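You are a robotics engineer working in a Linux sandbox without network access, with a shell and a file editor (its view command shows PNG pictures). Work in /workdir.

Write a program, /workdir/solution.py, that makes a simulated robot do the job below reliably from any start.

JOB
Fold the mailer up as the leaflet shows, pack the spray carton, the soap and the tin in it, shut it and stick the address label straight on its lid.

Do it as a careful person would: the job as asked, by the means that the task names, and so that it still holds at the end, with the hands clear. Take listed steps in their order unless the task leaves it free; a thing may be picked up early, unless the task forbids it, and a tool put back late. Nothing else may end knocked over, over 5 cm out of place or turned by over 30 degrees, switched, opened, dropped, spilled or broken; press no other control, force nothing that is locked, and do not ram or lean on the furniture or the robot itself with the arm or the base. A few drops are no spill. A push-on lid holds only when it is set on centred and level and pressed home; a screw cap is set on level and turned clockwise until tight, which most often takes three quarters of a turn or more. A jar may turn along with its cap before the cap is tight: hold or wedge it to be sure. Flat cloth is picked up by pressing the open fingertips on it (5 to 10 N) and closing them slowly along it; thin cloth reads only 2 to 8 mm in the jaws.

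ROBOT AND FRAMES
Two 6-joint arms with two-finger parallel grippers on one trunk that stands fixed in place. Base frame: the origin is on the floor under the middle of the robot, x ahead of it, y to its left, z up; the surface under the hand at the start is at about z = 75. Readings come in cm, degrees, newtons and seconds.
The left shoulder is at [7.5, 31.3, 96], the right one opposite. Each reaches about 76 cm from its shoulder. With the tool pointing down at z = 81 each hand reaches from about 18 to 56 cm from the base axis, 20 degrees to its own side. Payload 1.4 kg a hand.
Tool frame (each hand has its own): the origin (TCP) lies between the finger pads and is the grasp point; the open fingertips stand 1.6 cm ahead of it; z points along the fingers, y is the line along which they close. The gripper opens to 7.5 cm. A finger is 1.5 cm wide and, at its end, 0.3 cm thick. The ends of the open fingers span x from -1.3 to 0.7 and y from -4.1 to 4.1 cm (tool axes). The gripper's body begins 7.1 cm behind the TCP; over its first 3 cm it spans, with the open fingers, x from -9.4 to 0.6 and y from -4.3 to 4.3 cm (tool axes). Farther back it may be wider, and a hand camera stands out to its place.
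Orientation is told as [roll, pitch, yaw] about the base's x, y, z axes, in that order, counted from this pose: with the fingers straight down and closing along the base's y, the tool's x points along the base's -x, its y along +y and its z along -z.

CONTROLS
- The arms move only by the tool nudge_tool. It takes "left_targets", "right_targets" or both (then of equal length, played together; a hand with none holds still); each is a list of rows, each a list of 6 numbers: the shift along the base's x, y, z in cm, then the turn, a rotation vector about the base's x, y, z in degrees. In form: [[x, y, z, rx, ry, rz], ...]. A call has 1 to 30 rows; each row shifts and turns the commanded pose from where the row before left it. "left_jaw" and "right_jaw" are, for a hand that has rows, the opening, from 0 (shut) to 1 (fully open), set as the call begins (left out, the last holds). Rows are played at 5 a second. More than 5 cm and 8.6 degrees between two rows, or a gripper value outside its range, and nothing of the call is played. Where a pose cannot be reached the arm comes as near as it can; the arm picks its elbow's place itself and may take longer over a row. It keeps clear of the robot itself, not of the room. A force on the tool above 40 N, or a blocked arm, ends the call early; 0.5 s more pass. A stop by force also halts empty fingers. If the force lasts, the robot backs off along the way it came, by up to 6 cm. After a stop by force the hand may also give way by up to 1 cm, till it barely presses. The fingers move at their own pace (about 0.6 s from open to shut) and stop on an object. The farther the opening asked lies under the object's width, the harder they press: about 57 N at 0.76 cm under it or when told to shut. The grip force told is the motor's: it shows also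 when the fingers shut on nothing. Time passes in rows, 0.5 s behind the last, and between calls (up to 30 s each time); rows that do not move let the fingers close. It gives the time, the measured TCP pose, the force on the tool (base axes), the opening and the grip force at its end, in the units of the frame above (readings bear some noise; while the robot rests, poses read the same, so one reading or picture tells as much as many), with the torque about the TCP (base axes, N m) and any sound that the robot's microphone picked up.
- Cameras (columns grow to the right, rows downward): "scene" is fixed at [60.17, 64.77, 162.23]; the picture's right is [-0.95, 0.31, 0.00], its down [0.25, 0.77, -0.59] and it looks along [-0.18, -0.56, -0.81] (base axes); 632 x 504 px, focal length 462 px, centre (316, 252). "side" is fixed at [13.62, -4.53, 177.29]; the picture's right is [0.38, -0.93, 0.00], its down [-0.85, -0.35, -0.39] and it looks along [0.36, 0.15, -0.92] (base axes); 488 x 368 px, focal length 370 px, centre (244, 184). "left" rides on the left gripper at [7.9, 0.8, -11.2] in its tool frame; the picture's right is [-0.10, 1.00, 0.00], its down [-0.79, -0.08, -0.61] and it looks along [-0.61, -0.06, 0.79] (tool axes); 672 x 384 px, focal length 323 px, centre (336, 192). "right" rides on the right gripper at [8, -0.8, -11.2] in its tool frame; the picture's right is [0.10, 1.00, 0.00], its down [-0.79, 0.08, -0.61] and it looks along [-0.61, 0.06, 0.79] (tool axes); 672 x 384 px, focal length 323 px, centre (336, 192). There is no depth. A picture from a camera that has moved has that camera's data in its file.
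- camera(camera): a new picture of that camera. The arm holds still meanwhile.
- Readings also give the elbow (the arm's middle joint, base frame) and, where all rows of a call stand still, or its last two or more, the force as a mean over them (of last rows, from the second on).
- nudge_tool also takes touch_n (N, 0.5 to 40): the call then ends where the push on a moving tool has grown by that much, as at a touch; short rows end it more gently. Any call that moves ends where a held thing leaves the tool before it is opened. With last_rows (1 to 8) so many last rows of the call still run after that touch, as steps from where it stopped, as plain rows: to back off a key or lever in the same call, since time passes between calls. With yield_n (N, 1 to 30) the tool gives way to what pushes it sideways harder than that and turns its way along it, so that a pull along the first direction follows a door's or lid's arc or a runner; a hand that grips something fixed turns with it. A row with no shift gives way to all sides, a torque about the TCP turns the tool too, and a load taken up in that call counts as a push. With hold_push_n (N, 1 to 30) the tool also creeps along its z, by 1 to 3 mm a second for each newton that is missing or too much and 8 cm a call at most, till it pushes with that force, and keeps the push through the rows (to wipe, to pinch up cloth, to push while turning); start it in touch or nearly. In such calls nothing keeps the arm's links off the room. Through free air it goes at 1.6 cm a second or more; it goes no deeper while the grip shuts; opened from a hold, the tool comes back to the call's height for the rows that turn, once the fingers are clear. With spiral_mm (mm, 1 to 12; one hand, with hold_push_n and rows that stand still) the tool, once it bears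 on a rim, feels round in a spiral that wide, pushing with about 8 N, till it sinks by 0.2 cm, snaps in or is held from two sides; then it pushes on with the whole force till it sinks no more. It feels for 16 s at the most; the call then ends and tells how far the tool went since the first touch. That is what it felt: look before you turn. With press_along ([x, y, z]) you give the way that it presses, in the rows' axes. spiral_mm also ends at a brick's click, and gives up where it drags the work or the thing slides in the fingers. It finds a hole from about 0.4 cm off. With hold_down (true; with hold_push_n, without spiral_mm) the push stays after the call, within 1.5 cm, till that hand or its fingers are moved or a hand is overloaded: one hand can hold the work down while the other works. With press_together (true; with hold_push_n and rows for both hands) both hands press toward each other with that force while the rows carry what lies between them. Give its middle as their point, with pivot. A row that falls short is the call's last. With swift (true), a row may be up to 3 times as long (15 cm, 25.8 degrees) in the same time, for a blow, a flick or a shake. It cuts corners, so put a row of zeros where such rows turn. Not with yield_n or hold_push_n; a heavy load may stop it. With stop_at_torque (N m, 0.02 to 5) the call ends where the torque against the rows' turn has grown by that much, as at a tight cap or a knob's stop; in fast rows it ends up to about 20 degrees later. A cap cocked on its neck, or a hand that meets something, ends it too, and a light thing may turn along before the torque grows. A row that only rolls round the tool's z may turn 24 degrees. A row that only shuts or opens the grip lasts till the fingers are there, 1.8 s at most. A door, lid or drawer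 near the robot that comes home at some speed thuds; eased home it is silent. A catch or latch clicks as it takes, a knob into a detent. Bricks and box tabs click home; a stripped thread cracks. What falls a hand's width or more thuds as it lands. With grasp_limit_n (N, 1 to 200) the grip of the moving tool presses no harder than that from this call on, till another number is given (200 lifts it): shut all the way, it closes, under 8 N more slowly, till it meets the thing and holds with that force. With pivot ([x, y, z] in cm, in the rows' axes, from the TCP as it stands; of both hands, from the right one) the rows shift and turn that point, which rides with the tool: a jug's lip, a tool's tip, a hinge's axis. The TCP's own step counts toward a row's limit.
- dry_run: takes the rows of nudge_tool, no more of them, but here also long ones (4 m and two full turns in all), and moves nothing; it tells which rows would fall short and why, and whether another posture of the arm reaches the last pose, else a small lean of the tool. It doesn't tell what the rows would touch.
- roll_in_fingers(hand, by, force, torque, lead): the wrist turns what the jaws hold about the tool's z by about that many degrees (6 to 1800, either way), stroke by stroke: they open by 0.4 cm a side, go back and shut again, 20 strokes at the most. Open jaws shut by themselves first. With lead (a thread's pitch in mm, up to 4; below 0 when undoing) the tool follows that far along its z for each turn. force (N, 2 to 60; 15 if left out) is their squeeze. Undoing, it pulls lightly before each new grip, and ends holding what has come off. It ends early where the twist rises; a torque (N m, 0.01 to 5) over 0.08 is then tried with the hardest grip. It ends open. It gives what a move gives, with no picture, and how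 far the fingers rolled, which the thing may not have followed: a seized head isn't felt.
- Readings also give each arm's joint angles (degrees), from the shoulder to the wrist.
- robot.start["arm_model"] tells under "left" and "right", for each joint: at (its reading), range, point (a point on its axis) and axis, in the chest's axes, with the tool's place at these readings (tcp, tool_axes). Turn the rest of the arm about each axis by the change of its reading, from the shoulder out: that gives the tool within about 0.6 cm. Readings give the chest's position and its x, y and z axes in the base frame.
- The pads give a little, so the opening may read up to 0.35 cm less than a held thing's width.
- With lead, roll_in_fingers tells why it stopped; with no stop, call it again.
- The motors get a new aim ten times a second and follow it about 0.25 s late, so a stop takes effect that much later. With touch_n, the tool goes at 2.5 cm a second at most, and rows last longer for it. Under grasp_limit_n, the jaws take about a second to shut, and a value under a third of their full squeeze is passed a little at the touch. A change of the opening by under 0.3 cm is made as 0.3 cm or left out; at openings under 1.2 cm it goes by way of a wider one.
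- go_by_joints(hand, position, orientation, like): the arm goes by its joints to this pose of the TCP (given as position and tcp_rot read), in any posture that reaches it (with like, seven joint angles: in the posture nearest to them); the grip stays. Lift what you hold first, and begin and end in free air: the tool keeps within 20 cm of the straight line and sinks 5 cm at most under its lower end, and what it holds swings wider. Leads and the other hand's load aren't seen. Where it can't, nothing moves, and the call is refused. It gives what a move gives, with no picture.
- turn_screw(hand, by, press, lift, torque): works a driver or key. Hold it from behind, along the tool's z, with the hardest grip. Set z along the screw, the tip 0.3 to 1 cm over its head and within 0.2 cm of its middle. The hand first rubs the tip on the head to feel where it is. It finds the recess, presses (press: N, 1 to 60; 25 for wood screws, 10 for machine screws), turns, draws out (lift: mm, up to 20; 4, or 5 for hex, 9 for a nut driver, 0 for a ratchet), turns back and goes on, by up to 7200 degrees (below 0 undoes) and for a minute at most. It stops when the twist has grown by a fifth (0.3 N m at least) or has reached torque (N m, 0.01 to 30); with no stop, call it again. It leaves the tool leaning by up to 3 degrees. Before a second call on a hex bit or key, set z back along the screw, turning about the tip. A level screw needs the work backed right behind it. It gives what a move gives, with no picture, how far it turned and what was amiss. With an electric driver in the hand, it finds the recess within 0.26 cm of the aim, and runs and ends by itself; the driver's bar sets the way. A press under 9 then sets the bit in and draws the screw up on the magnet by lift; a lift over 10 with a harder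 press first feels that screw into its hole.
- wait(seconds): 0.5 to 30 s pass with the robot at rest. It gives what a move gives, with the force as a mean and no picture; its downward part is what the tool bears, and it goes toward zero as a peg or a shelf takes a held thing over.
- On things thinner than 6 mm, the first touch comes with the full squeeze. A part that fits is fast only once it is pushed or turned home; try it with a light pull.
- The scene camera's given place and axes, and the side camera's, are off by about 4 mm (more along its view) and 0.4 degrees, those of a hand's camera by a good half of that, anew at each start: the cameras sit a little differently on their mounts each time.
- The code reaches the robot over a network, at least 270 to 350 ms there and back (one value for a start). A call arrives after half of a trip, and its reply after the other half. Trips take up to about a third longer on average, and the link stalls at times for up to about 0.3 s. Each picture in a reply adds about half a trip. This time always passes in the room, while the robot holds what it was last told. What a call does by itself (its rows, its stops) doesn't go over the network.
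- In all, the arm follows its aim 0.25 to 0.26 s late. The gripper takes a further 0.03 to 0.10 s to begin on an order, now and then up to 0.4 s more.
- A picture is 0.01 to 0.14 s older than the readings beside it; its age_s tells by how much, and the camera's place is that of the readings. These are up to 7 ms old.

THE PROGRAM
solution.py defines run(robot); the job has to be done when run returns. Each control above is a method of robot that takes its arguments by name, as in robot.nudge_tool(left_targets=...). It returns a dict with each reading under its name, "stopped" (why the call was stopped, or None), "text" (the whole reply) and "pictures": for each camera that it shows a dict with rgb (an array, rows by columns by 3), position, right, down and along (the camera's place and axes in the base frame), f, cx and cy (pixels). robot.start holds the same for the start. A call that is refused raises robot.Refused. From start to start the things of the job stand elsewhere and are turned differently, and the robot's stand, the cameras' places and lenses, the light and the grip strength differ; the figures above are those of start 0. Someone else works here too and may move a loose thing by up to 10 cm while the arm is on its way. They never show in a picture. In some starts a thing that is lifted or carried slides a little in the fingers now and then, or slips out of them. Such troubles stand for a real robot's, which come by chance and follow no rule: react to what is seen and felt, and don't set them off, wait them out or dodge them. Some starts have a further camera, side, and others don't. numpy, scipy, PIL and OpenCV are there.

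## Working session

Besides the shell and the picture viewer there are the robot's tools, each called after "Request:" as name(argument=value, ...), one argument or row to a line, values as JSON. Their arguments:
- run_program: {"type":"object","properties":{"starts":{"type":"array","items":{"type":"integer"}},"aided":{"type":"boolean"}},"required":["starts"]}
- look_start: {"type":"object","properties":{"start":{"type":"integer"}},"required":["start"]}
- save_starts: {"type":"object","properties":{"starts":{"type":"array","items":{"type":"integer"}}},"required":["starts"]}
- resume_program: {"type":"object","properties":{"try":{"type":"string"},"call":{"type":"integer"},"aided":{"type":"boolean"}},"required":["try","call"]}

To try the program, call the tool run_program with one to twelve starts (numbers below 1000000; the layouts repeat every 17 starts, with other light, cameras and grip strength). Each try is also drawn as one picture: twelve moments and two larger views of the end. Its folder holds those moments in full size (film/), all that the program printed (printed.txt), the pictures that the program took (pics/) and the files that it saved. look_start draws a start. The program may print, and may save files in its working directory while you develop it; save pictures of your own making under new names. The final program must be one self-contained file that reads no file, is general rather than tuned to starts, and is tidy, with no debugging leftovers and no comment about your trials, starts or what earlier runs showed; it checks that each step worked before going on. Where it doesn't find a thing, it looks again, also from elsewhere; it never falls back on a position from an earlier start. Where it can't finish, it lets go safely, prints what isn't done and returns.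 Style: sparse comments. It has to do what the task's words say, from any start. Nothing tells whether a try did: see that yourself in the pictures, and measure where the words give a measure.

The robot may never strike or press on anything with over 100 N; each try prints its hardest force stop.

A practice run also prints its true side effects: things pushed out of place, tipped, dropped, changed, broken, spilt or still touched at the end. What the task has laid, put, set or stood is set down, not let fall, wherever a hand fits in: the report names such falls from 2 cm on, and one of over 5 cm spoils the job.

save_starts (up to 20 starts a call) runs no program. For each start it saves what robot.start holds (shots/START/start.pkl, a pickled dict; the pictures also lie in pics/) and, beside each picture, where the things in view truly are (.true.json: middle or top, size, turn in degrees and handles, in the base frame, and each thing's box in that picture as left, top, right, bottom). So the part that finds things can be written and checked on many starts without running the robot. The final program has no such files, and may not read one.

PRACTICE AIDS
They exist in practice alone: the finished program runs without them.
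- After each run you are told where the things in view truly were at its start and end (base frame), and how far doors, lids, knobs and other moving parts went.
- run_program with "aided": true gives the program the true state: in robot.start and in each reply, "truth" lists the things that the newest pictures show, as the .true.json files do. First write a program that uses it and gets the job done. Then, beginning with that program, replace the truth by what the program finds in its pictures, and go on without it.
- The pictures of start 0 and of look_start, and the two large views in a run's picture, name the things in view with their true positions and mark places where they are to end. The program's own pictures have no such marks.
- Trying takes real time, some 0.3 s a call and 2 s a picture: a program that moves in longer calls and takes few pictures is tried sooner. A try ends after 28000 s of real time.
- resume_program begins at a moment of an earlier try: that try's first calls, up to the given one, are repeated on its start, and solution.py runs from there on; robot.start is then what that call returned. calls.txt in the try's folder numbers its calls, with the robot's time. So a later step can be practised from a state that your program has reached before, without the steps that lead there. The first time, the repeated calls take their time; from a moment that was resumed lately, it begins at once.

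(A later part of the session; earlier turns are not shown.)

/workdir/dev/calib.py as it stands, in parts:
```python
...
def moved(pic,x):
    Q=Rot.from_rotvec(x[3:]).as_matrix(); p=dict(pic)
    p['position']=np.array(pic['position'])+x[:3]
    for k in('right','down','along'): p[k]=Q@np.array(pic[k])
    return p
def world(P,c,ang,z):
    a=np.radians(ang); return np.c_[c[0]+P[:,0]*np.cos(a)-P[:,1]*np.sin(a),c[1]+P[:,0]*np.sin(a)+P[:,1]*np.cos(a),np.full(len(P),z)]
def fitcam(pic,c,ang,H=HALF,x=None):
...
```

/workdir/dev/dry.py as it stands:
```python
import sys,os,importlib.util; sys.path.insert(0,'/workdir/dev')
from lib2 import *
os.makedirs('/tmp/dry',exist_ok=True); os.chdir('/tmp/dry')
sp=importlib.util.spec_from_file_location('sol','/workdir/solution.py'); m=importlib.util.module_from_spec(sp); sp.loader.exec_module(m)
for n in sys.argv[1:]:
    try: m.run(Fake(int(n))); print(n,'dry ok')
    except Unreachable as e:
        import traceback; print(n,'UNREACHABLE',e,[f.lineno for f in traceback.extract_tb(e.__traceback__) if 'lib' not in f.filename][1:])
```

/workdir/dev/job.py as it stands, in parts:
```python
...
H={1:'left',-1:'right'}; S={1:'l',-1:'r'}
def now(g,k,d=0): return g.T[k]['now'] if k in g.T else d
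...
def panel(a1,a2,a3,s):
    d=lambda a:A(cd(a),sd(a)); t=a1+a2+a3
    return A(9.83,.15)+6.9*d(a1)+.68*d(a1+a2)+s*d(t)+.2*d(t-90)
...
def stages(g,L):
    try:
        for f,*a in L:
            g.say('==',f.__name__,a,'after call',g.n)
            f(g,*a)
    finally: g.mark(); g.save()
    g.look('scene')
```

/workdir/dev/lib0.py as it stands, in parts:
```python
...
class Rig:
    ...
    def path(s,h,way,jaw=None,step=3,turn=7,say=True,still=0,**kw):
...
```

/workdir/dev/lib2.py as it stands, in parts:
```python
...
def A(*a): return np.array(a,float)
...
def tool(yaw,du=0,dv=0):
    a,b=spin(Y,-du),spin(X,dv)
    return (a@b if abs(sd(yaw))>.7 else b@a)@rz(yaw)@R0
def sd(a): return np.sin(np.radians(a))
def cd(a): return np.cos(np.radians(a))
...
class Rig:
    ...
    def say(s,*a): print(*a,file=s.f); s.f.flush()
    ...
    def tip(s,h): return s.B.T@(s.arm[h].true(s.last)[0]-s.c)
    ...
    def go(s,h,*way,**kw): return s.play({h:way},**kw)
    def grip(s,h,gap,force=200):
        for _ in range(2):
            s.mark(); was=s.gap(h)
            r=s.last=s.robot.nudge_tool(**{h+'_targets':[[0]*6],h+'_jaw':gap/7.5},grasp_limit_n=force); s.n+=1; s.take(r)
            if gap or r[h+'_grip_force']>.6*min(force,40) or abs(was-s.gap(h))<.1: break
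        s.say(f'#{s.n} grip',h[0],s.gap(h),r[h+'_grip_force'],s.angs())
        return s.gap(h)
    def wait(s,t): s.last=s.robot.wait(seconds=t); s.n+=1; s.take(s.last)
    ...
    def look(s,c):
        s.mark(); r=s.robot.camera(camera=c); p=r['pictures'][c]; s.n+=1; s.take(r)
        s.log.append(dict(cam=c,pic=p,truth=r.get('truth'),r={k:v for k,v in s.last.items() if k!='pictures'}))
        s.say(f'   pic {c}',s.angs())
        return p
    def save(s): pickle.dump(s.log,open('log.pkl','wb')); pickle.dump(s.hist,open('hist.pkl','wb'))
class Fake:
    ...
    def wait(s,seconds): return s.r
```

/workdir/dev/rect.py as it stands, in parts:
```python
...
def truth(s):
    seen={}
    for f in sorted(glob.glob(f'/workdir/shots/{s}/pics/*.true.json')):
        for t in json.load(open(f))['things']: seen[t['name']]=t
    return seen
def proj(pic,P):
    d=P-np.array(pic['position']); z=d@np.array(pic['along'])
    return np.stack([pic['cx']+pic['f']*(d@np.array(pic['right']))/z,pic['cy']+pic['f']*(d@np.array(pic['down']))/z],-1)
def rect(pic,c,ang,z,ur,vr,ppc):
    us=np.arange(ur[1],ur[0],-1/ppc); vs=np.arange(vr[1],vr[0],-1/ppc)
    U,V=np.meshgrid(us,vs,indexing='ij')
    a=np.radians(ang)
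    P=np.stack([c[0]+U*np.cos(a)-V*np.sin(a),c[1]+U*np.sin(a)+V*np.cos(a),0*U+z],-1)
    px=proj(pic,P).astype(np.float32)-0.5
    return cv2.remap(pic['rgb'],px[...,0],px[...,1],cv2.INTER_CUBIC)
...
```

View /tmp/m.png

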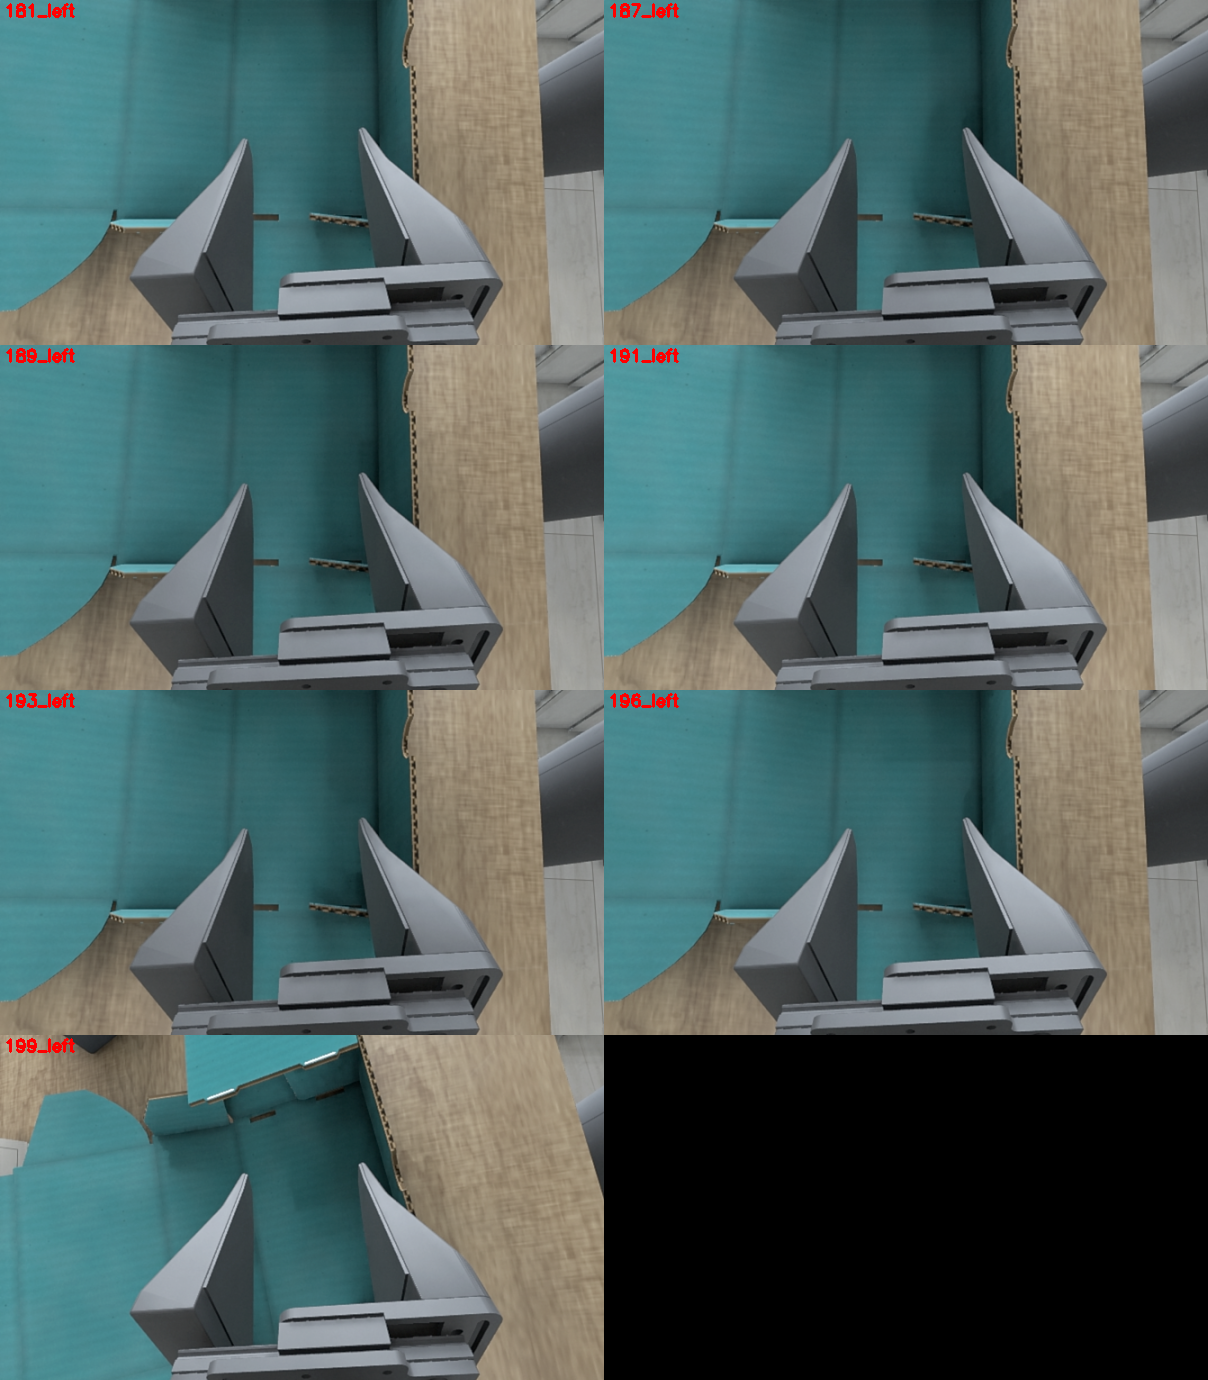

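```bash
cd /workdir; cat > solution.py <<'E'
import sys; sys.path.insert(0,'/workdir/dev')
from job import *
def test(g,sg=-1,U=-.5,du=25):
    h=H[sg]
    def P(vz,out,G=0,F=(0,0)):
        R=tool(0,du,-sg*out); return A(U,sg*vz[0],vz[1])+R[:,1]*sg*G/2,R,A(0,sg*F[0],F[1])
    for G in (2.0,1.6,1.25): g.grip(h,G); g.look('left')
    g.go(h,P((9.2,3.2),0),step=.4)
    g.grip(h,0,6); g.look('left')
    for F in (6,12,18,24):
        g.go(h,P((9.2,3.2),0,0,(0,-F)),still=1)
        if g.tip(h)[2]<1.8: break
    g.look('left')
    g.grip(h,1.5); g.look('left'); g.grip(h,3); g.go(h,P((9.2,3.2),0)); g.look('left')
def run(robot):
    g=Rig(robot,51,123)
    stages(g,[(test,)])
E
AT=39.4,7.3 python3 dev/dry.py 3 2>&1| tail -1
```

```text
3 dry ok
```

Request:
resume_program(
  try="051_start3",
  call=123,
  aided=true,
)

```text
start 3: the program ran to its end; ended at 312 s after 20 calls; force stops 1, the hardest at 40 N; side effects: order box right side is still touched; order box right inner is still touched; order box left front ear is still touched; picture: runs/053_start3/film.png
truly, at the start (base frame, cm): mailer middle [40.2, 9.3, 75.1], turned -89.0 degrees; spray carton middle [42.0, 47.9, 75.9], turned -149.0 degrees; mailer inside top [40.6, 9.3, 75.3], turned -89.0 degrees; soap middle [31.4, -19.2, 75.8], turned 57.0 degrees; tin middle [29.3, 31.5, 75.8], turned 24.0 degrees; address label middle [54.8, -23.6, 82.5], turned -67.0 degrees; mailer left front ear middle [30.9, 21.1, 75.1], turned to -0.0 degrees (shut 90.0, open 0.0); mailer right front ear middle [31.5, -2.9, 75.1], turned to -0.0 degrees (shut 90.0, open 0.0); mailer left outer wall middle [39.9, 22.6, 75.1], turned to -0.0 degrees (shut 90.0, open 0.0); mailer left wall top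 middle [39.8, 26.3, 75.1], turned to 0.0 degrees (shut 90.0, open 0.0); mailer left inner wall middle [39.7, 30.1, 75.1], turned to 0.0 degrees (shut 90.0, open 0.0); mailer front wall middle [31.1, 9.1, 75.1], turned to 0.0 degrees (shut 90.0, open 0.0); mailer right wall top middle [40.6, -7.8, 75.1], turned to 0.0 degrees (shut 90.0, open 0.0); mailer right outer wall middle [40.5, -4.0, 75.1], turned to -0.0 degrees (shut 90.0, open 0.0); mailer right inner wall middle [40.6, -11.5, 75.1], turned to 0.0 degrees (shut 90.0, open 0.0); mailer left back ear middle [48.9, 21.5, 75.1], turned to 0.0 degrees (shut 90.0, open 0.0)
truly, at the end (base frame, cm): mailer middle [40.0, 6.6, 76.9], turned -72.0 degrees; spray carton middle [42.0, 47.9, 75.9], turned -149.0 degrees; mailer inside top [40.4, 6.8, 77.1], turned -72.0 degrees; soap middle [31.4, -19.2, 75.8], turned 57.0 degrees; tin middle [29.3, 31.5, 75.8], turned 24.0 degrees; address label middle [54.8, -23.6, 82.5], turned -67.0 degrees; mailer right outer wall middle [42.9, -2.0, 82.1], turned to 89.2 degrees (shut 90.0, open 0.0); mailer right inner wall middle [42.4, -0.5, 82.3], turned to 99.6 degrees (shut 90.0, open 0.0); mailer right front ear middle [39.2, -2.8, 82.3], turned to 89.3 degrees (shut 90.0, open 0.0); mailer right wall top middle [42.6, -1.2, 85.6], turned to 64.9 degrees (shut 90.0, open 0.0); mailer left front ear middle [33.4, 13.4, 79.0], turned to 126.5 degrees (shut 90.0, open 0.0); mailer front wall middle [34.0, 5.3, 80.2], turned to 80.8 degrees (shut 90.0, open 0.0); mailer left back ear middle [40.4, 17.4, 78.8], turned to 85.8 degrees (shut 90.0, open 0.0); mailer back wall middle [45.8, 9.1, 80.3], turned to 80.6 degrees (shut 90.0, open 0.0); mailer lid middle [46.7, 11.1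, 88.9], turned to -0.5 degrees (shut 90.0, open 0.0); mailer left outer wall middle [36.0, 19.1, 75.1], turned to 10.4 degrees (shut 90.0, open 0.0)
truly, parts that move: mailer left front ear turns from 90 (shut) to 0 (open) degrees: -0 at the start, -0 to 126.5 on the way, 126.5 at the end; mailer right front ear turns from 90 (shut) to 0 (open) degrees: -0 at the start, -0 to 103.2 on the way, 89.3 at the end; mailer left outer wall turns from 90 (shut) to 0 (open) degrees: -0 at the start, -0 to 10.4 on the way, 10.4 at the end; mailer left wall top turns from 90 (shut) to 0 (open) degrees: 0 at the start, 0 to 0.6 on the way, 0.6 at the end; mailer left inner wall turns from 90 (shut) to 0 (open) degrees: 0 at the start, 0 to 19.7 on the way, 19.7 at the end; mailer front wall turns from 90 (shut) to 0 (open) degrees: 0 at the start, 0 to 92.5 on the way, 80.8 at the end; mailer right wall top turns from 90 (shut) to 0 (open) degrees: 0 at the start, 0 to 88.8 on the way, 64.9 at the end; mailer right outer wall turns from 90 (shut) to 0 (open) degrees: -0 at the start, -0 to 90.7 on the way, 89.2 at the end
```

```bash
cd /workdir; cat $(ls -dt /workdir/runs/*|head -1)/o.txt; python3 dev/mont.py last 2 0.9 left
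```

```text
== test [] after call 123
   !! 124 ['stopped in row 1 (right hand): the held thing left the tool; the commanded pose is now the measured one']
#124 grip r 2.06 1.1 @=(38.1, 5.6, 75.2, 7, 0) bwa=81 fwa=82 lbea=86 lfea=101 liwa=20 lwto=1 rbea=89 rfea=89 riwa=96 rlwi=1 rowa=89 rwto=71
   pic left @=(38.1, 5.7, 75.1, 7, 0) riwa=98
#126 grip r 1.42 1.9 @=(38.1, 5.8, 75.1, 7, 0) lfea=103 li=-1 rbea=90 rfea=90 riwa=104 rowa=90 rwto=70
   pic left 
   !! 128 ['stopped in row 1 (right hand): the held thing left the tool; the commanded pose is now the measured one']
#128 grip r 1.22 6.3 @=(38.1, 5.9, 75.1, 7, 0) bwa=82 riwa=106
   pic left @=(38.1, 5.9, 75.2, 6, 0) riwa=107
#130 r [-0.5 -9.2  3.2] e [0.5 0.6 0.7] F [ 3  3 -2] g 1.16 | @=(38.2, 5.9, 75.6, 7, 2) lfea=106 riwa=108 rwto=69
#131 grip r 0.87 39.1 @=(38.2, 5.7, 75.5, 6, 2) lfea=103 riwa=111 rwto=70
   pic left riwa=110
#133 r [-0.5 -9.2  3.2] e [-0.1  0.1  0.1] F [1 1 0] g 0.87 | @=(38.0, 5.5, 75.3, 5, 1) lfea=100
#134 r [-0.5 -9.2  3.2] e [-0.5  0.1 -0.2] F [2 2 4] g 0.87 | @=(37.8, 5.5, 75.2, 5, 1) lfea=98
#135 r [-0.5 -9.2  3.2] e [-0.7  0.1 -0.4] F [ 0  0 10] g 0.87 | @=(37.8, 5.4, 75.1, 5, 0)
#136 r [-0.5 -9.2  3.2] e [-0.8  0.1 -0.6] F [ 3  2 16] g 0.87 | 
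   pic left 
   !! 138 ['stopped in row 1 (right hand): the force on the tool passed its limit at 40 N (the readings are from after the stop); the commanded pose is now the me']
#138 grip r 1.45 0.0 @=(37.0, 4.2, 75.1, 4, 0) li=0 riwa=108 rwto=69
   pic left 
#140 grip r 2.96 0.1 @=(36.9, 3.4, 75.1, 4, 0) fwa=81 rbea=89 rfea=89 riwa=97 rowa=89 rwto=66
#141 r [-0.5 -9.2  3.2] e [3.5 2.2 2. ] F [-2 -2 -2] g 2.99 | @=(40.0, 6.6, 76.9, 18, 10) bwa=81 lfea=126 riwa=100 rwto=65
   pic left 
   pic scene lowa=10
/workdir/runs/053_start3 7
```

```bash
cd /workdir; cat > solution.py <<'E'
import sys; sys.path.insert(0,'/workdir/dev')
from job import *
def test(g,sg=-1,U=-.5,du=25):
    h=H[sg]
    def P(vz,out,G=0,F=(0,0)):
        R=tool(0,du,-sg*out); return A(U,sg*vz[0],vz[1])+R[:,1]*sg*G/2,R,A(0,sg*F[0],F[1])
    def show():
        a=[now(g,'r'+k) for k in('owa','wto','iwa')]; g.say('     ',a,panel(*a,7)-.2*A(cd(sum(a)-90),sd(sum(a)-90)),g.last[h+'_grip_force'],g.last['left_wrist_force'])
    g.go(h,P((9.6,3),0,0,(0,-1)),jaw=0,step=.35,grasp_limit_n=10,still=2); show()
    g.grip(h,0,4); show(); g.wait(1); show()
    for F in (5,10,14,18,22):
        g.go(h,P((9.6,3),0,0,(0,-F)),still=1); show()
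        if g.tip(h)[2]<1.8: break
    g.go(h,P((9.6,g.tip(h)[2]),0)); show()
    g.grip(h,1.5); show(); g.grip(h,3); show(); g.look(h); show()
def run(robot):
    g=Rig(robot,51,122)
    stages(g,[(test,)])
E
AT=39.4,7.3 python3 dev/dry.py 3 2>&1| tail -1
```

```text
3 dry ok
```

Request:
resume_program(
  try="051_start3",
  call=122,
  aided=true,
)

```text
start 3: the program ran to its end; ended at 308 s after 13 calls; force stops 0; side effects: order box right inner is still touched; order box left front ear is still touched; order box left back ear is still touched; picture: runs/054_start3/film.png
truly, at the start (base frame, cm): mailer middle [40.2, 9.3, 75.1], turned -89.0 degrees; spray carton middle [42.0, 47.9, 75.9], turned -149.0 degrees; mailer inside top [40.6, 9.3, 75.3], turned -89.0 degrees; soap middle [31.4, -19.2, 75.8], turned 57.0 degrees; tin middle [29.3, 31.5, 75.8], turned 24.0 degrees; address label middle [54.8, -23.6, 82.5], turned -67.0 degrees; mailer left front ear middle [30.9, 21.1, 75.1], turned to -0.0 degrees (shut 90.0, open 0.0); mailer right front ear middle [31.5, -2.9, 75.1], turned to -0.0 degrees (shut 90.0, open 0.0); mailer left outer wall middle [39.9, 22.6, 75.1], turned to -0.0 degrees (shut 90.0, open 0.0); mailer left wall top middle [39.8, 26.3, 75.1], turned to 0.0 degrees (shut 90.0, open 0.0); mailer left inner wall middle [39.7, 30.1, 75.1], turned to 0.0 degrees (shut 90.0, open 0.0); mailer front wall middle [31.1, 9.1, 75.1], turned to 0.0 degrees (shut 90.0, open 0.0); mailer right wall top middle [40.6, -7.8, 75.1], turned to 0.0 degrees (shut 90.0, open 0.0); mailer right outer wall middle [40.5, -4.0, 75.1], turned to -0.0 degrees (shut 90.0, open 0.0); mailer right inner wall middle [40.6, -11.5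, 75.1], turned to 0.0 degrees (shut 90.0, open 0.0); mailer left back ear middle [48.9, 21.5, 75.1], turned to 0.0 degrees (shut 90.0, open 0.0)
truly, at the end (base frame, cm): mailer middle [38.2, 5.9, 75.1], turned -84.0 degrees; spray carton middle [42.0, 47.9, 75.9], turned -149.0 degrees; mailer inside top [38.6, 5.9, 75.3], turned -84.0 degrees; soap middle [31.4, -19.2, 75.8], turned 57.0 degrees; tin middle [29.3, 31.5, 75.8], turned 24.0 degrees; address label middle [54.8, -23.6, 82.5], turned -67.0 degrees; mailer right front ear middle [36.1, -3.9, 78.4], turned to 89.5 degrees (shut 90.0, open 0.0); mailer right outer wall middle [39.2, -3.9, 78.6], turned to 89.6 degrees (shut 90.0, open 0.0); mailer right inner wall middle [39.0, -2.9, 78.9], turned to 105.4 degrees (shut 90.0, open 0.0); mailer right back ear middle [42.5, -3.2, 78.7], turned to 89.6 degrees (shut 90.0, open 0.0); mailer right wall top middle [39.1, -3.6, 82.2], turned to 67.4 degrees (shut 90.0, open 0.0); mailer left front ear middle [34.2, 14.6, 78.4], turned to 101.0 degrees (shut 90.0, open 0.0); mailer left back ear middle [40.6, 15.9, 78.7], turned to 85.5 degrees (shut 90.0, open 0.0); mailer back wall middle [44.1, 6.5, 78.6], turned to 85.0 degrees (shut 90.0, open 0.0); mailer front wall middle [32.6, 5.3, 78.6], turned to 91.2 degrees (shut 90.0, open 0.0); mailer left lid wing middle [43.7, 17.8, 87.5], turned to 0.1 degrees (shut 90.0, open 0.0)
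truly, parts that move: mailer left front ear turns from 90 (shut) to 0 (open) degrees: -0 at the start, -0 to 103.6 on the way, 101 at the end; mailer right front ear turns from 90 (shut) to 0 (open) degrees: -0 at the start, -0 to 103.2 on the way, 89.5 at the end; mailer left outer wall turns from 90 (shut) to 0 (open) degrees: -0 at the start, -0 to 0.1 on the way, 0.1 at the end; mailer left wall top turns from 90 (shut) to 0 (open) degrees: 0 at the start, 0 to 0.6 on the way, 0.6 at the end; mailer left inner wall turns from 90 (shut) to 0 (open) degrees: 0 at the start, 0 to 19.7 on the way, 19.7 at the end; mailer front wall turns from 90 (shut) to 0 (open) degrees: 0 at the start, 0 to 92.5 on the way, 91.2 at the end; mailer right wall top turns from 90 (shut) to 0 (open) degrees: 0 at the start, 0 to 79.3 on the way, 67.4 at the end; mailer right outer wall turns from 90 (shut) to 0 (open) degrees: -0 at the start, -0 to 90.7 on the way, 89.6 at the end
```

```bash
cd /workdir; cat $(ls -dt /workdir/runs/*|head -1)/o.txt
```

```text
== test [] after call 122
#123 r [-0.5 -9.6  3. ] e [0.3 1.1 0.5] F [0 3 2] g 1.59 | @=(38.2, 5.9, 75.1, 6, 0) bwa=85 fwa=91 lbea=86 lfea=101 liwa=20 lwto=1 rbea=89 rfea=90 riwa=94 rlwi=1 rowa=89 rwto=77
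      [89.3, 76.8, 93.8] [8.03 0.32] 10.5 [0.9, -0.8, 21.2]
#124 grip r 0.93 4.6 rbea=90 riwa=111 rowa=90 rwto=69
      [90.0, 69.3, 110.7] [9.19 0.29] 4.6 [0.6, -1.3, 21.1]
      [90.0, 69.3, 110.7] [9.19 0.29] 5.0 [-1.2, 0.0, 22.2]
#126 r [-0.5 -9.6  3. ] e [0.3 0.8 0.4] F [3 4 3] g 0.93 | 
      [90.0, 69.3, 110.7] [9.19 0.29] 4.1 [0.8, -0.7, 21.5]
#127 r [-0.5 -9.6  3. ] e [0.1 0.8 0. ] F [0 2 6] g 0.93 | 
      [90.0, 69.3, 110.7] [9.19 0.29] 5.3 [0.7, 0.3, 22.3]
#128 r [-0.5 -9.6  3. ] e [-0.   0.8 -0.1] F [0 2 7] g 0.93 | 
      [90.0, 69.3, 110.7] [9.19 0.29] 5.6 [0.6, -0.4, 22.5]
#129 r [-0.5 -9.6  3. ] e [-0.3  0.8 -0.8] F [2 3 7] g 0.96 | 
      [90.0, 69.3, 110.7] [9.19 0.29] 5.9 [-0.1, -1.1, 22.0]
#130 r [-0.5 -9.6  3. ] e [-0.7  0.8 -1.6] F [3 3 9] g 0.96 | 
      [90.0, 69.3, 110.7] [9.19 0.29] 6.5 [-0.1, 0.6, 21.6]
#131 r [-0.5 -9.6  1.4] e [-0.5  0.8 -0.3] F [-4  0  0] g 0.93 | 
      [90.0, 69.2, 110.8] [9.19 0.29] 5.6 [-0.3, -1.1, 22.5]
#132 grip r 1.54 0.2 riwa=110 rwto=68
      [89.9, 68.5, 109.6] [8.97 0.3 ] 0.2 [0.4, 0.0, 22.5]
#133 grip r 2.96 0.2 riwa=105 rwto=67
      [89.6, 67.4, 105.3] [8.31 0.38] 0.2 [-0.4, -1.0, 21.8]
   pic right 
      [89.6, 67.4, 105.3] [8.31 0.38] 0.2 [-0.4, -1.0, 21.8]
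   pic scene 
```

```bash
cd /workdir; cat dev/calib.py; echo ------; cat dev/rect.py; echo -----; cat dev/errmodel.py | head -70; ls runs | tr '\n' ' '
```

```text
import sys; sys.path.insert(0,'/workdir/dev')
from rect import *; from kin import *
from scipy.optimize import least_squares
from scipy import ndimage as ndi
HALF=[(-11.45,0),(-11.7,.7),(-12.5,1.1),(-12.5,9.48),(-12.35,9.48),(-12.2,12.1),(-10.8,14.55),(-6.3,14.55),(-5.9,14.3),None,(-5.7,14.8),(-5.7,16.73),(-5.4,16.73),(-5.1,24.),(5.1,24.),(5.4,16.73),(5.7,16.73),(5.7,14.8),None,
(5.9,14.3),(6.3,14.55),(10.8,14.55),(12.2,12.1),(12.3,10.2),None,(13.,10.2),(14.,11.9),(15.5,13.4),(17.3,14.6),(20.6,14.6),(22.7,8.75),(23.5,8.7),(23.5,8.3),(28,8.2),(29.2,7.6),(29.65,6.4),(29.65,0)]
def samples(H=HALF,ds=.4):
    P=[];N=[];I=[]
    for i,(a,b) in enumerate(zip(H[:-1],H[1:])):
        if a is None or b is None: continue
        a=np.array(a);b=np.array(b);L=np.linalg.norm(b-a)
        if L<1: continue
        n=int(L/ds); t=(b-a)/L
        for k in range(n):
            p=a+(b-a)*(k+.5)/n
            for sg in(1,-1): P.append([p[0],sg*p[1]]);N.append([-t[1],sg*t[0]]);I.append((i,(k+.5)/n))
    return np.array(P),np.array(N),np.array(I)
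def tealness(rgb):
    f=rgb.astype(np.float32); return ((f[...,1]+f[...,2])/2-f[...,0])
def moved(pic,x):
    Q=Rot.from_rotvec(x[3:]).as_matrix(); p=dict(pic)
    p['position']=np.array(pic['position'])+x[:3]
    for k in('right','down','along'): p[k]=Q@np.array(pic[k])
    return p
def world(P,c,ang,z):
    a=np.radians(ang); return np.c_[c[0]+P[:,0]*np.cos(a)-P[:,1]*np.sin(a),c[1]+P[:,0]*np.sin(a)+P[:,1]*np.cos(a),np.full(len(P),z)]
def fitcam(pic,c,ang,H=HALF,x=None):
    P,N,I=samples(H); X=world(P,c,ang,75.3); Xn=world(P+.05*N,c,ang,75.3)
    T=cv2.GaussianBlur(tealness(pic['rgb']),(0,0),.8); h,w=T.shape
    lev=np.median(T[T>35]) if (T>35).any() else 60
    ranges=(35,25,15,8,4,3,3) if x is None else (4,3,3)
    x=np.zeros(6) if x is None else x
    for rng in ranges:
        cam=moved(pic,x); a=proj(cam,X); b=proj(cam,Xn)
        t=proj(cam,world(P+.05*N[:,::-1]*[1,-1],c,ang,75.3))-a; n=t[:,::-1]*[1,-1]; n/=np.linalg.norm(n,axis=1)[:,None]; n*=np.sign(((b-a)*n).sum(1))[:,None]
        ok=(a[:,0]>3)&(a[:,0]<w-3)&(a[:,1]>3)&(a[:,1]<h-3)&((X-cam['position'])@cam['along']>2)
        s=np.arange(-rng-2,rng+2.01,.5)
        q=a[:,None]+s[None,:,None]*n[:,None]-.5
        v=ndi.map_coordinates(T,[q[...,1],q[...,0]],order=1,mode='nearest')
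        gr=v[:,:-4]-v[:,4:]; k=(gr*(1-.4*np.abs(s[2:-2])/rng)).argmax(1); ii=np.arange(len(k))
        ok&=gr[ii,k]>.35*lev
        kk=np.clip(k,1,gr.shape[1]-2); y0,y1,y2=gr[ii,kk-1],gr[ii,kk],gr[ii,kk+1]
        off=s[2:-2][kk]+.25*np.clip((y0-y2)/np.minimum(y0-2*y1+y2,-1e-3),-2,2)
        tgt=a+off[:,None]*n
        f=lambda x:np.r_[((proj(moved(pic,x),X[ok])-tgt[ok])*n[ok]).sum(1),x[:3]*.3,x[3:]*5]
        x=least_squares(f,x,loss='cauchy',f_scale=max(.5,rng/5)).x
    r=f(x)[:-6]; scale=((b-a)*n).sum(1)/.05
    return x,np.median(np.abs(r)),(np.abs(r)<1.5).sum(),I[ok],-r/scale[ok]
if __name__=='__main__':
    out=[]
    for s in(8,16):
        L=pickle.load(open(f'/workdir/runs/004_start{s}/log.pkl','rb')); m=truth(s)['mailer']
        c=m['centre'];ang=m['yaw']+90
        S=np.zeros((49*25,54*25,3));W=np.zeros((49*25,54*25,1))
        for e in L:
            if 'cam' not in e: continue
            x,med,n,I,r=fitcam(e['pic'],c,ang)
            print(e['cam'],np.round(x[:3],2),np.round(np.degrees(x[3:]),1),round(med,2),n)
            out.append(dict(s=s,e={k:v for k,v in e.items() if k!='pic'},x=x,med=med,n=n,I=I,r=r))
        pickle.dump(out,open('/tmp/cal.pkl','wb'))
    I=np.vstack([o['I'] for o in out]); r=np.concatenate([o['r'] for o in out])
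    for i in np.unique(I[:,0]):
        k=I[:,0]==i; print(HALF[int(i)],HALF[int(i)+1],[round(float(np.median(r[k&(I[:,1]>=a)&(I[:,1]<a+.34)])),2) for a in(0,.33,.66)])
------
import pickle,json,numpy as np,cv2,glob
from PIL import Image
def truth(s):
    seen={}
    for f in sorted(glob.glob(f'/workdir/shots/{s}/pics/*.true.json')):
        for t in json.load(open(f))['things']: seen[t['name']]=t
    return seen
def proj(pic,P):
    d=P-np.array(pic['position']); z=d@np.array(pic['along'])
    return np.stack([pic['cx']+pic['f']*(d@np.array(pic['right']))/z,pic['cy']+pic['f']*(d@np.array(pic['down']))/z],-1)
def rect(pic,c,ang,z,ur,vr,ppc):
    us=np.arange(ur[1],ur[0],-1/ppc); vs=np.arange(vr[1],vr[0],-1/ppc)
    U,V=np.meshgrid(us,vs,indexing='ij')
    a=np.radians(ang)
    P=np.stack([c[0]+U*np.cos(a)-V*np.sin(a),c[1]+U*np.sin(a)+V*np.cos(a),0*U+z],-1)
    px=proj(pic,P).astype(np.float32)-0.5
    return cv2.remap(pic['rgb'],px[...,0],px[...,1],cv2.INTER_CUBIC)
def loadpic(path):
    p=json.load(open(path+'.json')); p['rgb']=np.array(Image.open(path+'.png').convert('RGB')); return p
def grid(im,ur,vr,ppc,step=2):
    im=im.copy()
    for u in range(int(np.ceil(ur[0]/step))*step,int(ur[1]),step):
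        y=int((ur[1]-u)*ppc); cv2.putText(im,str(u),(0,y),0,.45,(255,0,0),1)
        for v in range(int(np.ceil(vr[0]/step))*step,int(vr[1]),step):
            x=int((vr[1]-v)*ppc); cv2.circle(im,(x,y),1,(255,0,0),-1); cv2.putText(im,str(v),(x,12),0,.45,(255,0,0),1)
    return im
if __name__=='__main__':
    for s,cam in((16,'scene'),(7,'scene')):
        d=pickle.load(open(f'/workdir/shots/{s}/start.pkl','rb')); T=truth(s)
        m=T['mailer']
        im=rect(d['pictures'][cam],m['centre'],m['yaw']+90,75.25,(-16,33),(-27,27),25)
        Image.fromarray(grid(im,(-16,33),(-27,27),25)).save(f'/tmp/r{s}.png')
    import collections
    acc=collections.defaultdict(list)
    for s in range(17):
        T=truth(s); m=T['mailer']
        ax=[t['axis'] for n,t in T.items() if n in('mailer front wall',)]
        a=np.radians(m['yaw']+90); R=np.array([[np.cos(a),np.sin(a)],[-np.sin(a),np.cos(a)]])
        for n,t in T.items():
            if n.startswith('mailer ') and 'pivot' in t:
                f=lambda p:R@(np.array(p[:2])-m['centre'][:2])
                acc[n].append(np.r_[f(t['centre']),f(t['pivot']),f(t['handles'][0]) if 'handles' in t else [0,0],R@np.array(t['axis'][:2])])
    for n,v in sorted(acc.items()): print(n,len(v),np.round(np.mean(v,0),2))
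-----
import sys; sys.path.insert(0,'/workdir/dev')
from calib import *
out=pickle.load(open('/tmp/cal.pkl','rb'))
np.set_printoptions(precision=2,suppress=True,linewidth=160)
for s in(8,16):
  st=pickle.load(open(f'/workdir/shots/{s}/start.pkl','rb'))
  L=[e for e in pickle.load(open(f'/workdir/runs/004_start{s}/log.pkl','rb')) if 'cam' in e]
  O=[o for o in out if o['s']==s]
  c=np.array(truth(s)['mailer']['centre'])
  D={'left':[],'right':[]}
  for e,o in zip(L,O):
    h=e['cam']
    if h not in D or o['n']<100: continue
    arm=Arm(st,h); q=np.array(e['r'][h+'_joint angles'])[IDX]
    p,R,P,A=arm.fk(q,True)
    qc,_=arm.ik(*e['cmd'][h],q)
    cp=np.array(e['pic']['position'])
    J=np.vstack([np.cross(A,cp-P).T,A.T])
    ms=[(P[1]+P[2])/2,(P[2]+P[3])/2,P[4],P[5]+R[:,2]*3]; m=[1.3,1.,.45,.8]; first=[1,2,4,5]
    tau=np.array([sum(np.cross(x-P[j],[0,0,-9.81*w])@A[j] for x,w,f in zip(ms,m,first) if f>=j)/100 for j in range(6)])
    D[h].append(dict(J=J,R=R,x=o['x'],tau=tau,dq=qc-q,cp=cp,tip=p+1.6*R[:,2],q=q))
  if s==8:
    for d in D['right'][:8]: print('cmd-read',d['dq'],'tau',d['tau'])
  for name in('off','off+sag','off+sag+lash','off+sag+lash+scale'):
    def pred(z,d,k):
      z0=z[3+30*k:3+30*(k+1)]
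      dq=z0[:6].copy()
      if 'sag' in name: dq+=z0[12:18]*d['tau']
      if 'lash' in name: dq+=z0[18:24]*np.tanh(d['dq']/.2)
      if 'scale' in name: dq+=z0[24:30]*(d['q']-[0,30,80,60,90,0])/100
      x=d['J']@np.radians(dq)
      x[:3]+=d['R']@z0[6:9]; x[3:]+=d['R']@np.radians(z0[9:12])
      w=np.radians([0,0,z[2]]); x[:3]+=np.r_[z[:2],0]+np.cross(w,d['cp']-c); x[3:]+=w
      return x
    def res(z,show=False):
      r=[]
      for k,h in enumerate(D):
        for d in D[h]:
          e=d['x']-pred(z,d,k); r.append(np.r_[e[:3]+np.cross(e[3:],d['tip']-d['cp']),np.degrees(e[3:])*.3])
      r=np.array(r)
      if show: return r
      return np.r_[r.ravel(),z[:3]*[2,2,.3],z[3:]*np.tile([.05]*6+[.5]*3+[.4]*3+[.05]*18,2)]
    z=least_squares(res,np.zeros(63),loss='soft_l1',f_scale=.1).x
    r=res(z,True); print(s,name,'tip rms',r[:,:3].std(0),'deg',r[:,3:].std(0)/.3,'mailer',z[:3])
    if name=='off+sag+lash':
      for k in range(2): print('   ',*z[3+30*k:3+30*(k+1)].reshape(5,6)[:4])
  for h in D: print(h,'raw tip err',np.mean([d['x'][:3]+np.cross(d['x'][3:],d['tip']-d['cp']) for d in D[h]],0),np.std([d['x'][:3]+np.cross(d['x'][3:],d['tip']-d['cp']) for d in D[h]],0))
002_start0 003_start16 004_start16 004_start8 005_start2 006_start16 007_start16 008_start16 009_start16 010_start3 011_start3 012_start8 013_start3 014_start3 015_start3 016_start3 017_start3 018_start3 019_start3 020_start3 021_start3 022_start3 023_start3 024_start16 024_start3 025_start16 025_start3 026_start3 027_start3 028_start3 029_start3 030_start3 031_start3 032_start3 033_start3 034_start3 035_start3 036_start3 037_start3 038_start3 039_start3 040_start3 041_start3 042_start3 043_start3 044_start3 045_start3 046_start3 047_start3 048_start3 049_start3 050_start3 051_start3 052_start3 053_start3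 054_start3 
```

```bash
cd /workdir; cat > /tmp/t.py <<'E'
import sys; sys.path.insert(0,'/workdir/dev')
from calib import *
ims=[]
for s in (8,16):
    L=pickle.load(open(f'/workdir/runs/004_start{s}/log.pkl','rb')); m=truth(s)['mailer']; c=m['centre'];ang=m['yaw']+90
    for e in L:
        if e.get('cam') not in('left','right'): continue
        x,med,n,I,r=fitcam(e['pic'],c,ang)
        if n<150: continue
        cam=moved(e['pic'],x)
        for sg in(1,-1):
            P=world(np.array([[0,9.1*sg],[0,24*sg]]),c,ang,75.3); px=proj(cam,P); d=np.linalg.norm(P-cam['position'],axis=1)
            for k in (0,1):
                if 60<px[k,0]<610 and 30<px[k,1]<300: ims.append((k,d[k],s,sg,cam,c,ang))
out=[]
for k,vr in((0,(7.5,11.5)),(1,(22,26))):
    for _,d,s,sg,cam,c,ang in sorted([i for i in ims if i[0]==k],key=lambda i:i[1])[:3]:
        v=(vr[0],vr[1]) if sg>0 else (-vr[1],-vr[0]); im=rect(cam,c,ang,75.3,(-6,6),v,60)[:720,:240]
        if sg<0: im=im[:,::-1]
        im=np.ascontiguousarray(im)
        for t in np.arange(vr[0],vr[1]+.01,.5): x=int((vr[1]-t)*60); cv2.line(im,(x,350),(x,370),(255,0,0),1); cv2.putText(im,f'{t:g}',(x-10,345),0,.35,(255,255,0),1) if t%1==0 else 0
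        dd=(cam['position']-np.r_[c[:2],75])@np.array([[np.cos(np.radians(ang)),-np.sin(np.radians(ang)),0],[np.sin(np.radians(ang)),np.cos(np.radians(ang)),0],[0,0,1]]); print(k,d,sg,dd)
        out.append(im)
Image.fromarray(np.hstack(out)).save('/tmp/m.png')
E
python3 /tmp/t.py
```

```text
0 20.803438254087386 1 [-12.72438415  12.29936586  16.44426057]
0 21.189205639591346 1 [-13.87740694  11.84379356  16.07566509]
0 21.569980139464896 1 [-10.61593976  19.00105704  16.25415105]
1 22.263931181920995 1 [-12.052467    18.14033298  18.07877874]
1 27.761913528640438 1 [-3.0728172  13.51347087 25.82086096]
1 28.654656076450713 -1 [-15.27791528 -23.71299882  24.54030218]
```

View /tmp/m.png

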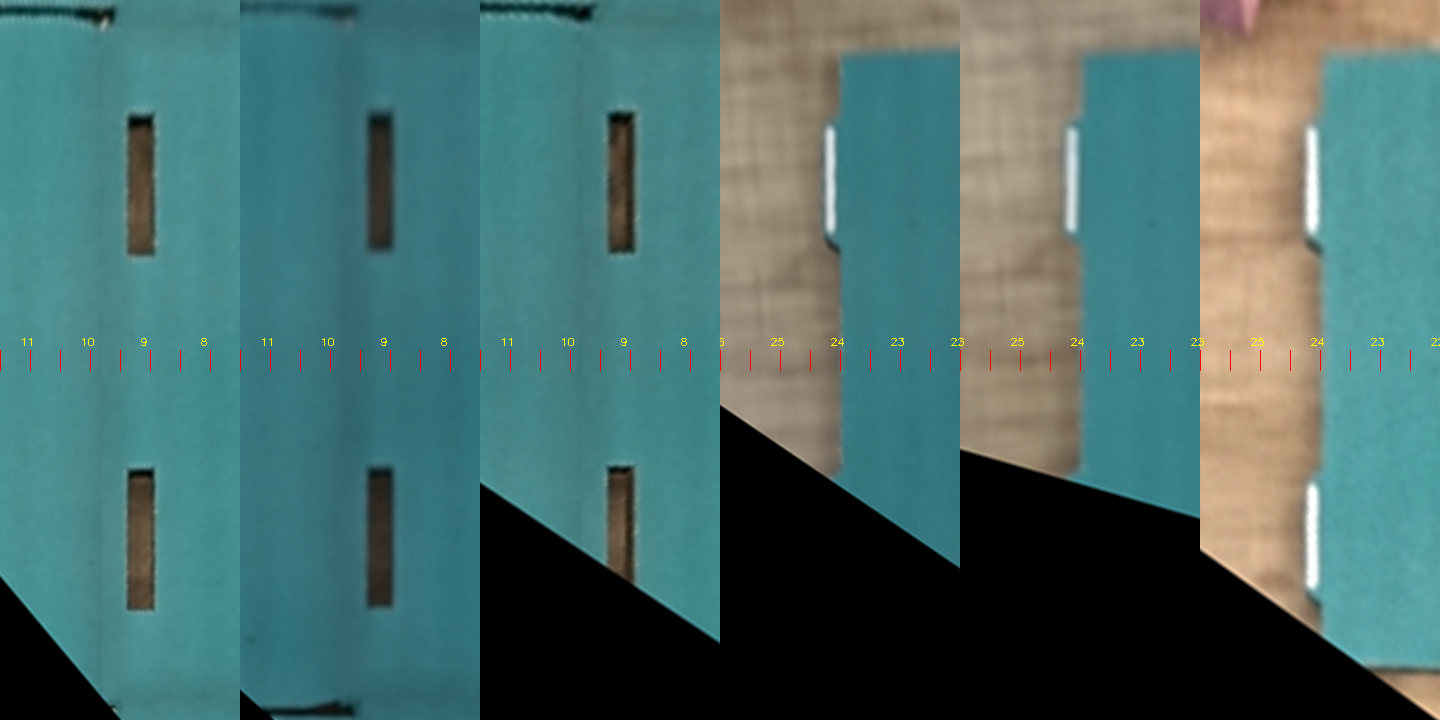

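```bash
cd /workdir; cat > solution.py <<'E'
import sys; sys.path.insert(0,'/workdir/dev')
from job import *
def test(g,sg=-1):
    h=H[sg]
    def P(u,z,du,F=0): return A(u,sg*9.2,z),tool(0,du),-F*Z
    def show():
        a=[now(g,'r'+k) for k in('owa','wto','iwa')]; g.say('     ',a,panel(*a,7)-.2*A(cd(sum(a)-90),sd(sum(a)-90)),g.last[h+'_grip_force'],g.last['left_wrist_force'])
    g.grip(h,1.3); show()
    g.go(h,P(3,3,46),step=.7,turn=4); show(); g.look(h)
    for z,F in ((2.2,0),(1.8,4),(1.8,10),(1.8,18),(1.8,26)):
        g.go(h,P(3,z,46,F),still=1,step=.5); show()
    g.look(h); g.go(h,P(3,3,46)); show()
    g.grip(h,3); show(); g.grip(h,5); show(); g.look(h); show()
def run(robot):
    g=Rig(robot,54,125)
    stages(g,[(test,)])
E
AT=39.4,7.3 python3 dev/dry.py 3 2>&1| tail -1
```

```text
3 dry ok
```

Request:
resume_program(
  try="054_start3",
  call=125,
  aided=true,
)

```text
start 3: the program ran to its end; ended at 313 s after 14 calls; force stops 0; side effects: order box right inner is still touched; order box left front ear is still touched; order box left back ear is still touched; picture: runs/055_start3/film.png
truly, at the start (base frame, cm): mailer middle [40.2, 9.3, 75.1], turned -89.0 degrees; spray carton middle [42.0, 47.9, 75.9], turned -149.0 degrees; mailer inside top [40.6, 9.3, 75.3], turned -89.0 degrees; soap middle [31.4, -19.2, 75.8], turned 57.0 degrees; tin middle [29.3, 31.5, 75.8], turned 24.0 degrees; address label middle [54.8, -23.6, 82.5], turned -67.0 degrees; mailer left front ear middle [30.9, 21.1, 75.1], turned to -0.0 degrees (shut 90.0, open 0.0); mailer right front ear middle [31.5, -2.9, 75.1], turned to -0.0 degrees (shut 90.0, open 0.0); mailer left outer wall middle [39.9, 22.6, 75.1], turned to -0.0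 degrees (shut 90.0, open 0.0); mailer left wall top middle [39.8, 26.3, 75.1], turned to 0.0 degrees (shut 90.0, open 0.0); mailer left inner wall middle [39.7, 30.1, 75.1], turned to 0.0 degrees (shut 90.0, open 0.0); mailer front wall middle [31.1, 9.1, 75.1], turned to 0.0 degrees (shut 90.0, open 0.0); mailer right wall top middle [40.6, -7.8, 75.1], turned to 0.0 degrees (shut 90.0, open 0.0); mailer right outer wall middle [40.5, -4.0, 75.1], turned to -0.0 degrees (shut 90.0, open 0.0); mailer right inner wall middle [40.6, -11.5, 75.1], turned to 0.0 degrees (shut 90.0, open 0.0); mailer left back ear middle [48.9, 21.5, 75.1], turned to 0.0 degrees (shut 90.0, open 0.0)
truly, at the end (base frame, cm): mailer middle [38.2, 5.9, 75.1], turned -84.0 degrees; spray carton middle [42.0, 47.9, 75.9], turned -149.0 degrees; mailer inside top [38.6, 6.0, 75.3], turned -84.0 degrees; soap middle [31.4, -19.2, 75.8], turned 57.0 degrees; tin middle [29.3, 31.5, 75.8], turned 24.0 degrees; address label middle [54.8, -23.6, 82.5], turned -67.0 degrees; mailer right outer wall middle [39.3, -3.9, 78.6], turned to 88.4 degrees (shut 90.0, open 0.0); mailer right inner wall middle [39.1, -2.0, 79.3], turned to 93.7 degrees (shut 90.0, open 0.0); mailer right wall top middle [39.2, -3.7, 82.2], turned to 63.8 degrees (shut 90.0, open 0.0); mailer right front ear middle [36.2, -3.8, 78.4], turned to 89.4 degrees (shut 90.0, open 0.0); mailer left front ear middle [34.2, 14.6, 78.4], turned to 101.1 degrees (shut 90.0, open 0.0); mailer left back ear middle [40.6, 15.9, 78.7], turned to 86.1 degrees (shut 90.0, open 0.0); mailer back wall middle [44.1, 6.6, 78.6], turned to 85.0 degrees (shut 90.0, open 0.0); mailer front wall middle [32.7, 5.3, 78.6], turned to 91.2 degrees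 (shut 90.0, open 0.0); mailer left lid wing middle [43.7, 17.9, 87.5], turned to 0.1 degrees (shut 90.0, open 0.0); mailer lid middle [44.9, 6.7, 87.5], turned to -0.2 degrees (shut 90.0, open 0.0)
truly, parts that move: mailer left front ear turns from 90 (shut) to 0 (open) degrees: -0 at the start, -0 to 101.1 on the way, 101.1 at the end; mailer right front ear turns from 90 (shut) to 0 (open) degrees: -0 at the start, -0 to 90.4 on the way, 89.4 at the end; mailer left outer wall turns from 90 (shut) to 0 (open) degrees: -0 at the start, -0 to -0 on the way, -0 at the end; mailer left wall top turns from 90 (shut) to 0 (open) degrees: 0 at the start, 0 to 0 on the way, 0 at the end; mailer left inner wall turns from 90 (shut) to 0 (open) degrees: 0 at the start, 0 to 0 on the way, 0 at the end; mailer front wall turns from 90 (shut) to 0 (open) degrees: 0 at the start, 0 to 91.2 on the way, 91.2 at the end; mailer right wall top turns from 90 (shut) to 0 (open) degrees: 0 at the start, 0 to 76.8 on the way, 63.8 at the end; mailer right outer wall turns from 90 (shut) to 0 (open) degrees: -0 at the start, -0 to 90 on the way, 88.4 at the end
```

```bash
cd /workdir; cat $(ls -dt /workdir/runs/*|head -1)/o.txt
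```

```text
== test [] after call 125
#126 grip r 1.33 0.2 @=(38.2, 5.9, 75.1, 6, 0) bwa=85 fwa=91 lbea=86 lfea=101 liwa=20 lwto=1 rbea=90 rfea=90 riwa=108 rlwi=1 rowa=90 rwto=69
      [89.8, 68.7, 108.2] [8.82 0.31] 0.2 [-0.6, -0.9, 21.6]
#127 r [ 3.  -9.2  3. ] e [-0.4  0.6 -0.1] F [0 0 2] g 1.33 | @=(38.2, 5.9, 75.2, 6, 0) riwa=107
      [89.7, 69.2, 106.7] [8.69 0.32] 0.8 [-0.1, 0.2, 22.7]
   pic right @=(38.2, 5.9, 75.1, 6, 0)
#129 r [ 3.  -9.2  2.2] e [-0.1  0.6  0.6] F [-1  1  5] g 1.3 | rwto=70
      [89.8, 69.5, 106.8] [8.74 0.31] 1.0 [-0.6, -0.7, 22.2]
#130 r [ 3.  -9.2  1.8] e [-0.1  0.7  0.9] F [-2  1 13] g 1.3 | 
      [89.8, 69.7, 106.6] [8.74 0.3 ] 0.6 [0.7, -1.3, 21.1]
#131 r [ 3.  -9.2  1.8] e [-0.2  0.7  0.7] F [-1  0 20] g 1.3 | 
      [89.8, 69.7, 106.6] [8.74 0.3 ] 1.0 [0.1, -0.6, 20.7]
#132 r [ 3.  -9.2  1.8] e [-0.7  0.5  0.1] F [-3 -1 25] g 1.3 | riwa=106
      [89.7, 69.8, 106.5] [8.74 0.31] 1.1 [0.5, -0.3, 20.8]
#133 r [ 3.  -9.2  1.8] e [-1.   0.5 -0.4] F [-4 -3 34] g 1.3 | 
      [89.7, 69.9, 106.4] [8.74 0.3 ] 1.2 [0.1, -0.8, 21.4]
   pic right 
#135 r [ 3.  -9.2  3. ] e [-0.   0.7  0.1] F [-1 -1 -2] g 1.3 | @=(38.2, 5.9, 75.2, 6, 0) riwa=107
      [89.8, 69.5, 106.8] [8.74 0.31] 1.8 [-0.6, 0.3, 22.4]
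#136 grip r 3.02 0.1 @=(38.2, 5.9, 75.1, 6, 0) riwa=101 rowa=89 rwto=66
      [89.2, 66.3, 101.3] [7.71 0.52] 0.1 [0.1, -0.1, 21.1]
#137 grip r 5.02 0.5 rfea=89 riwa=94 rowa=88 rwto=64
      [88.5, 63.8, 93.9] [6.58 0.96] 0.5 [0.1, -0.8, 21.9]
   pic right 
      [88.5, 63.8, 93.8] [6.57 0.96] 0.5 [0.1, -0.8, 21.9]
   pic scene 
```

```bash
cd /workdir; cat > solution.py <<'E'
import sys; sys.path.insert(0,'/workdir/dev')
from job import *
def test(g,sg=-1):
    h=H[sg]
    def P(u,z,du,F=0): return A(u,sg*9.2,z),tool(0,du),-F*Z
    def show():
        a=[now(g,'r'+k) for k in('owa','wto','iwa')]; g.say('     ',a,panel(*a,7)-.2*A(cd(sum(a)-90),sd(sum(a)-90)),g.last[h+'_grip_force'],g.last['left_wrist_force'])
    for f in (4,8,14): g.grip(h,0,f); show()
    g.grip(h,0,5)
    for z,F in ((1.8,4),(1.8,12),(1.8,20)):
        g.go(h,P(3,z,46,F),still=1,step=.5); show()
    g.look(h); g.go(h,P(3,2.6,46)); show()
    g.grip(h,3); show(); g.grip(h,5); show(); g.look(h); show()
def run(robot):
    g=Rig(robot,55,129)
    stages(g,[(test,)])
E
AT=39.4,7.3 python3 dev/dry.py 3 2>&1| tail -1
```

```text
3 dry ok
```

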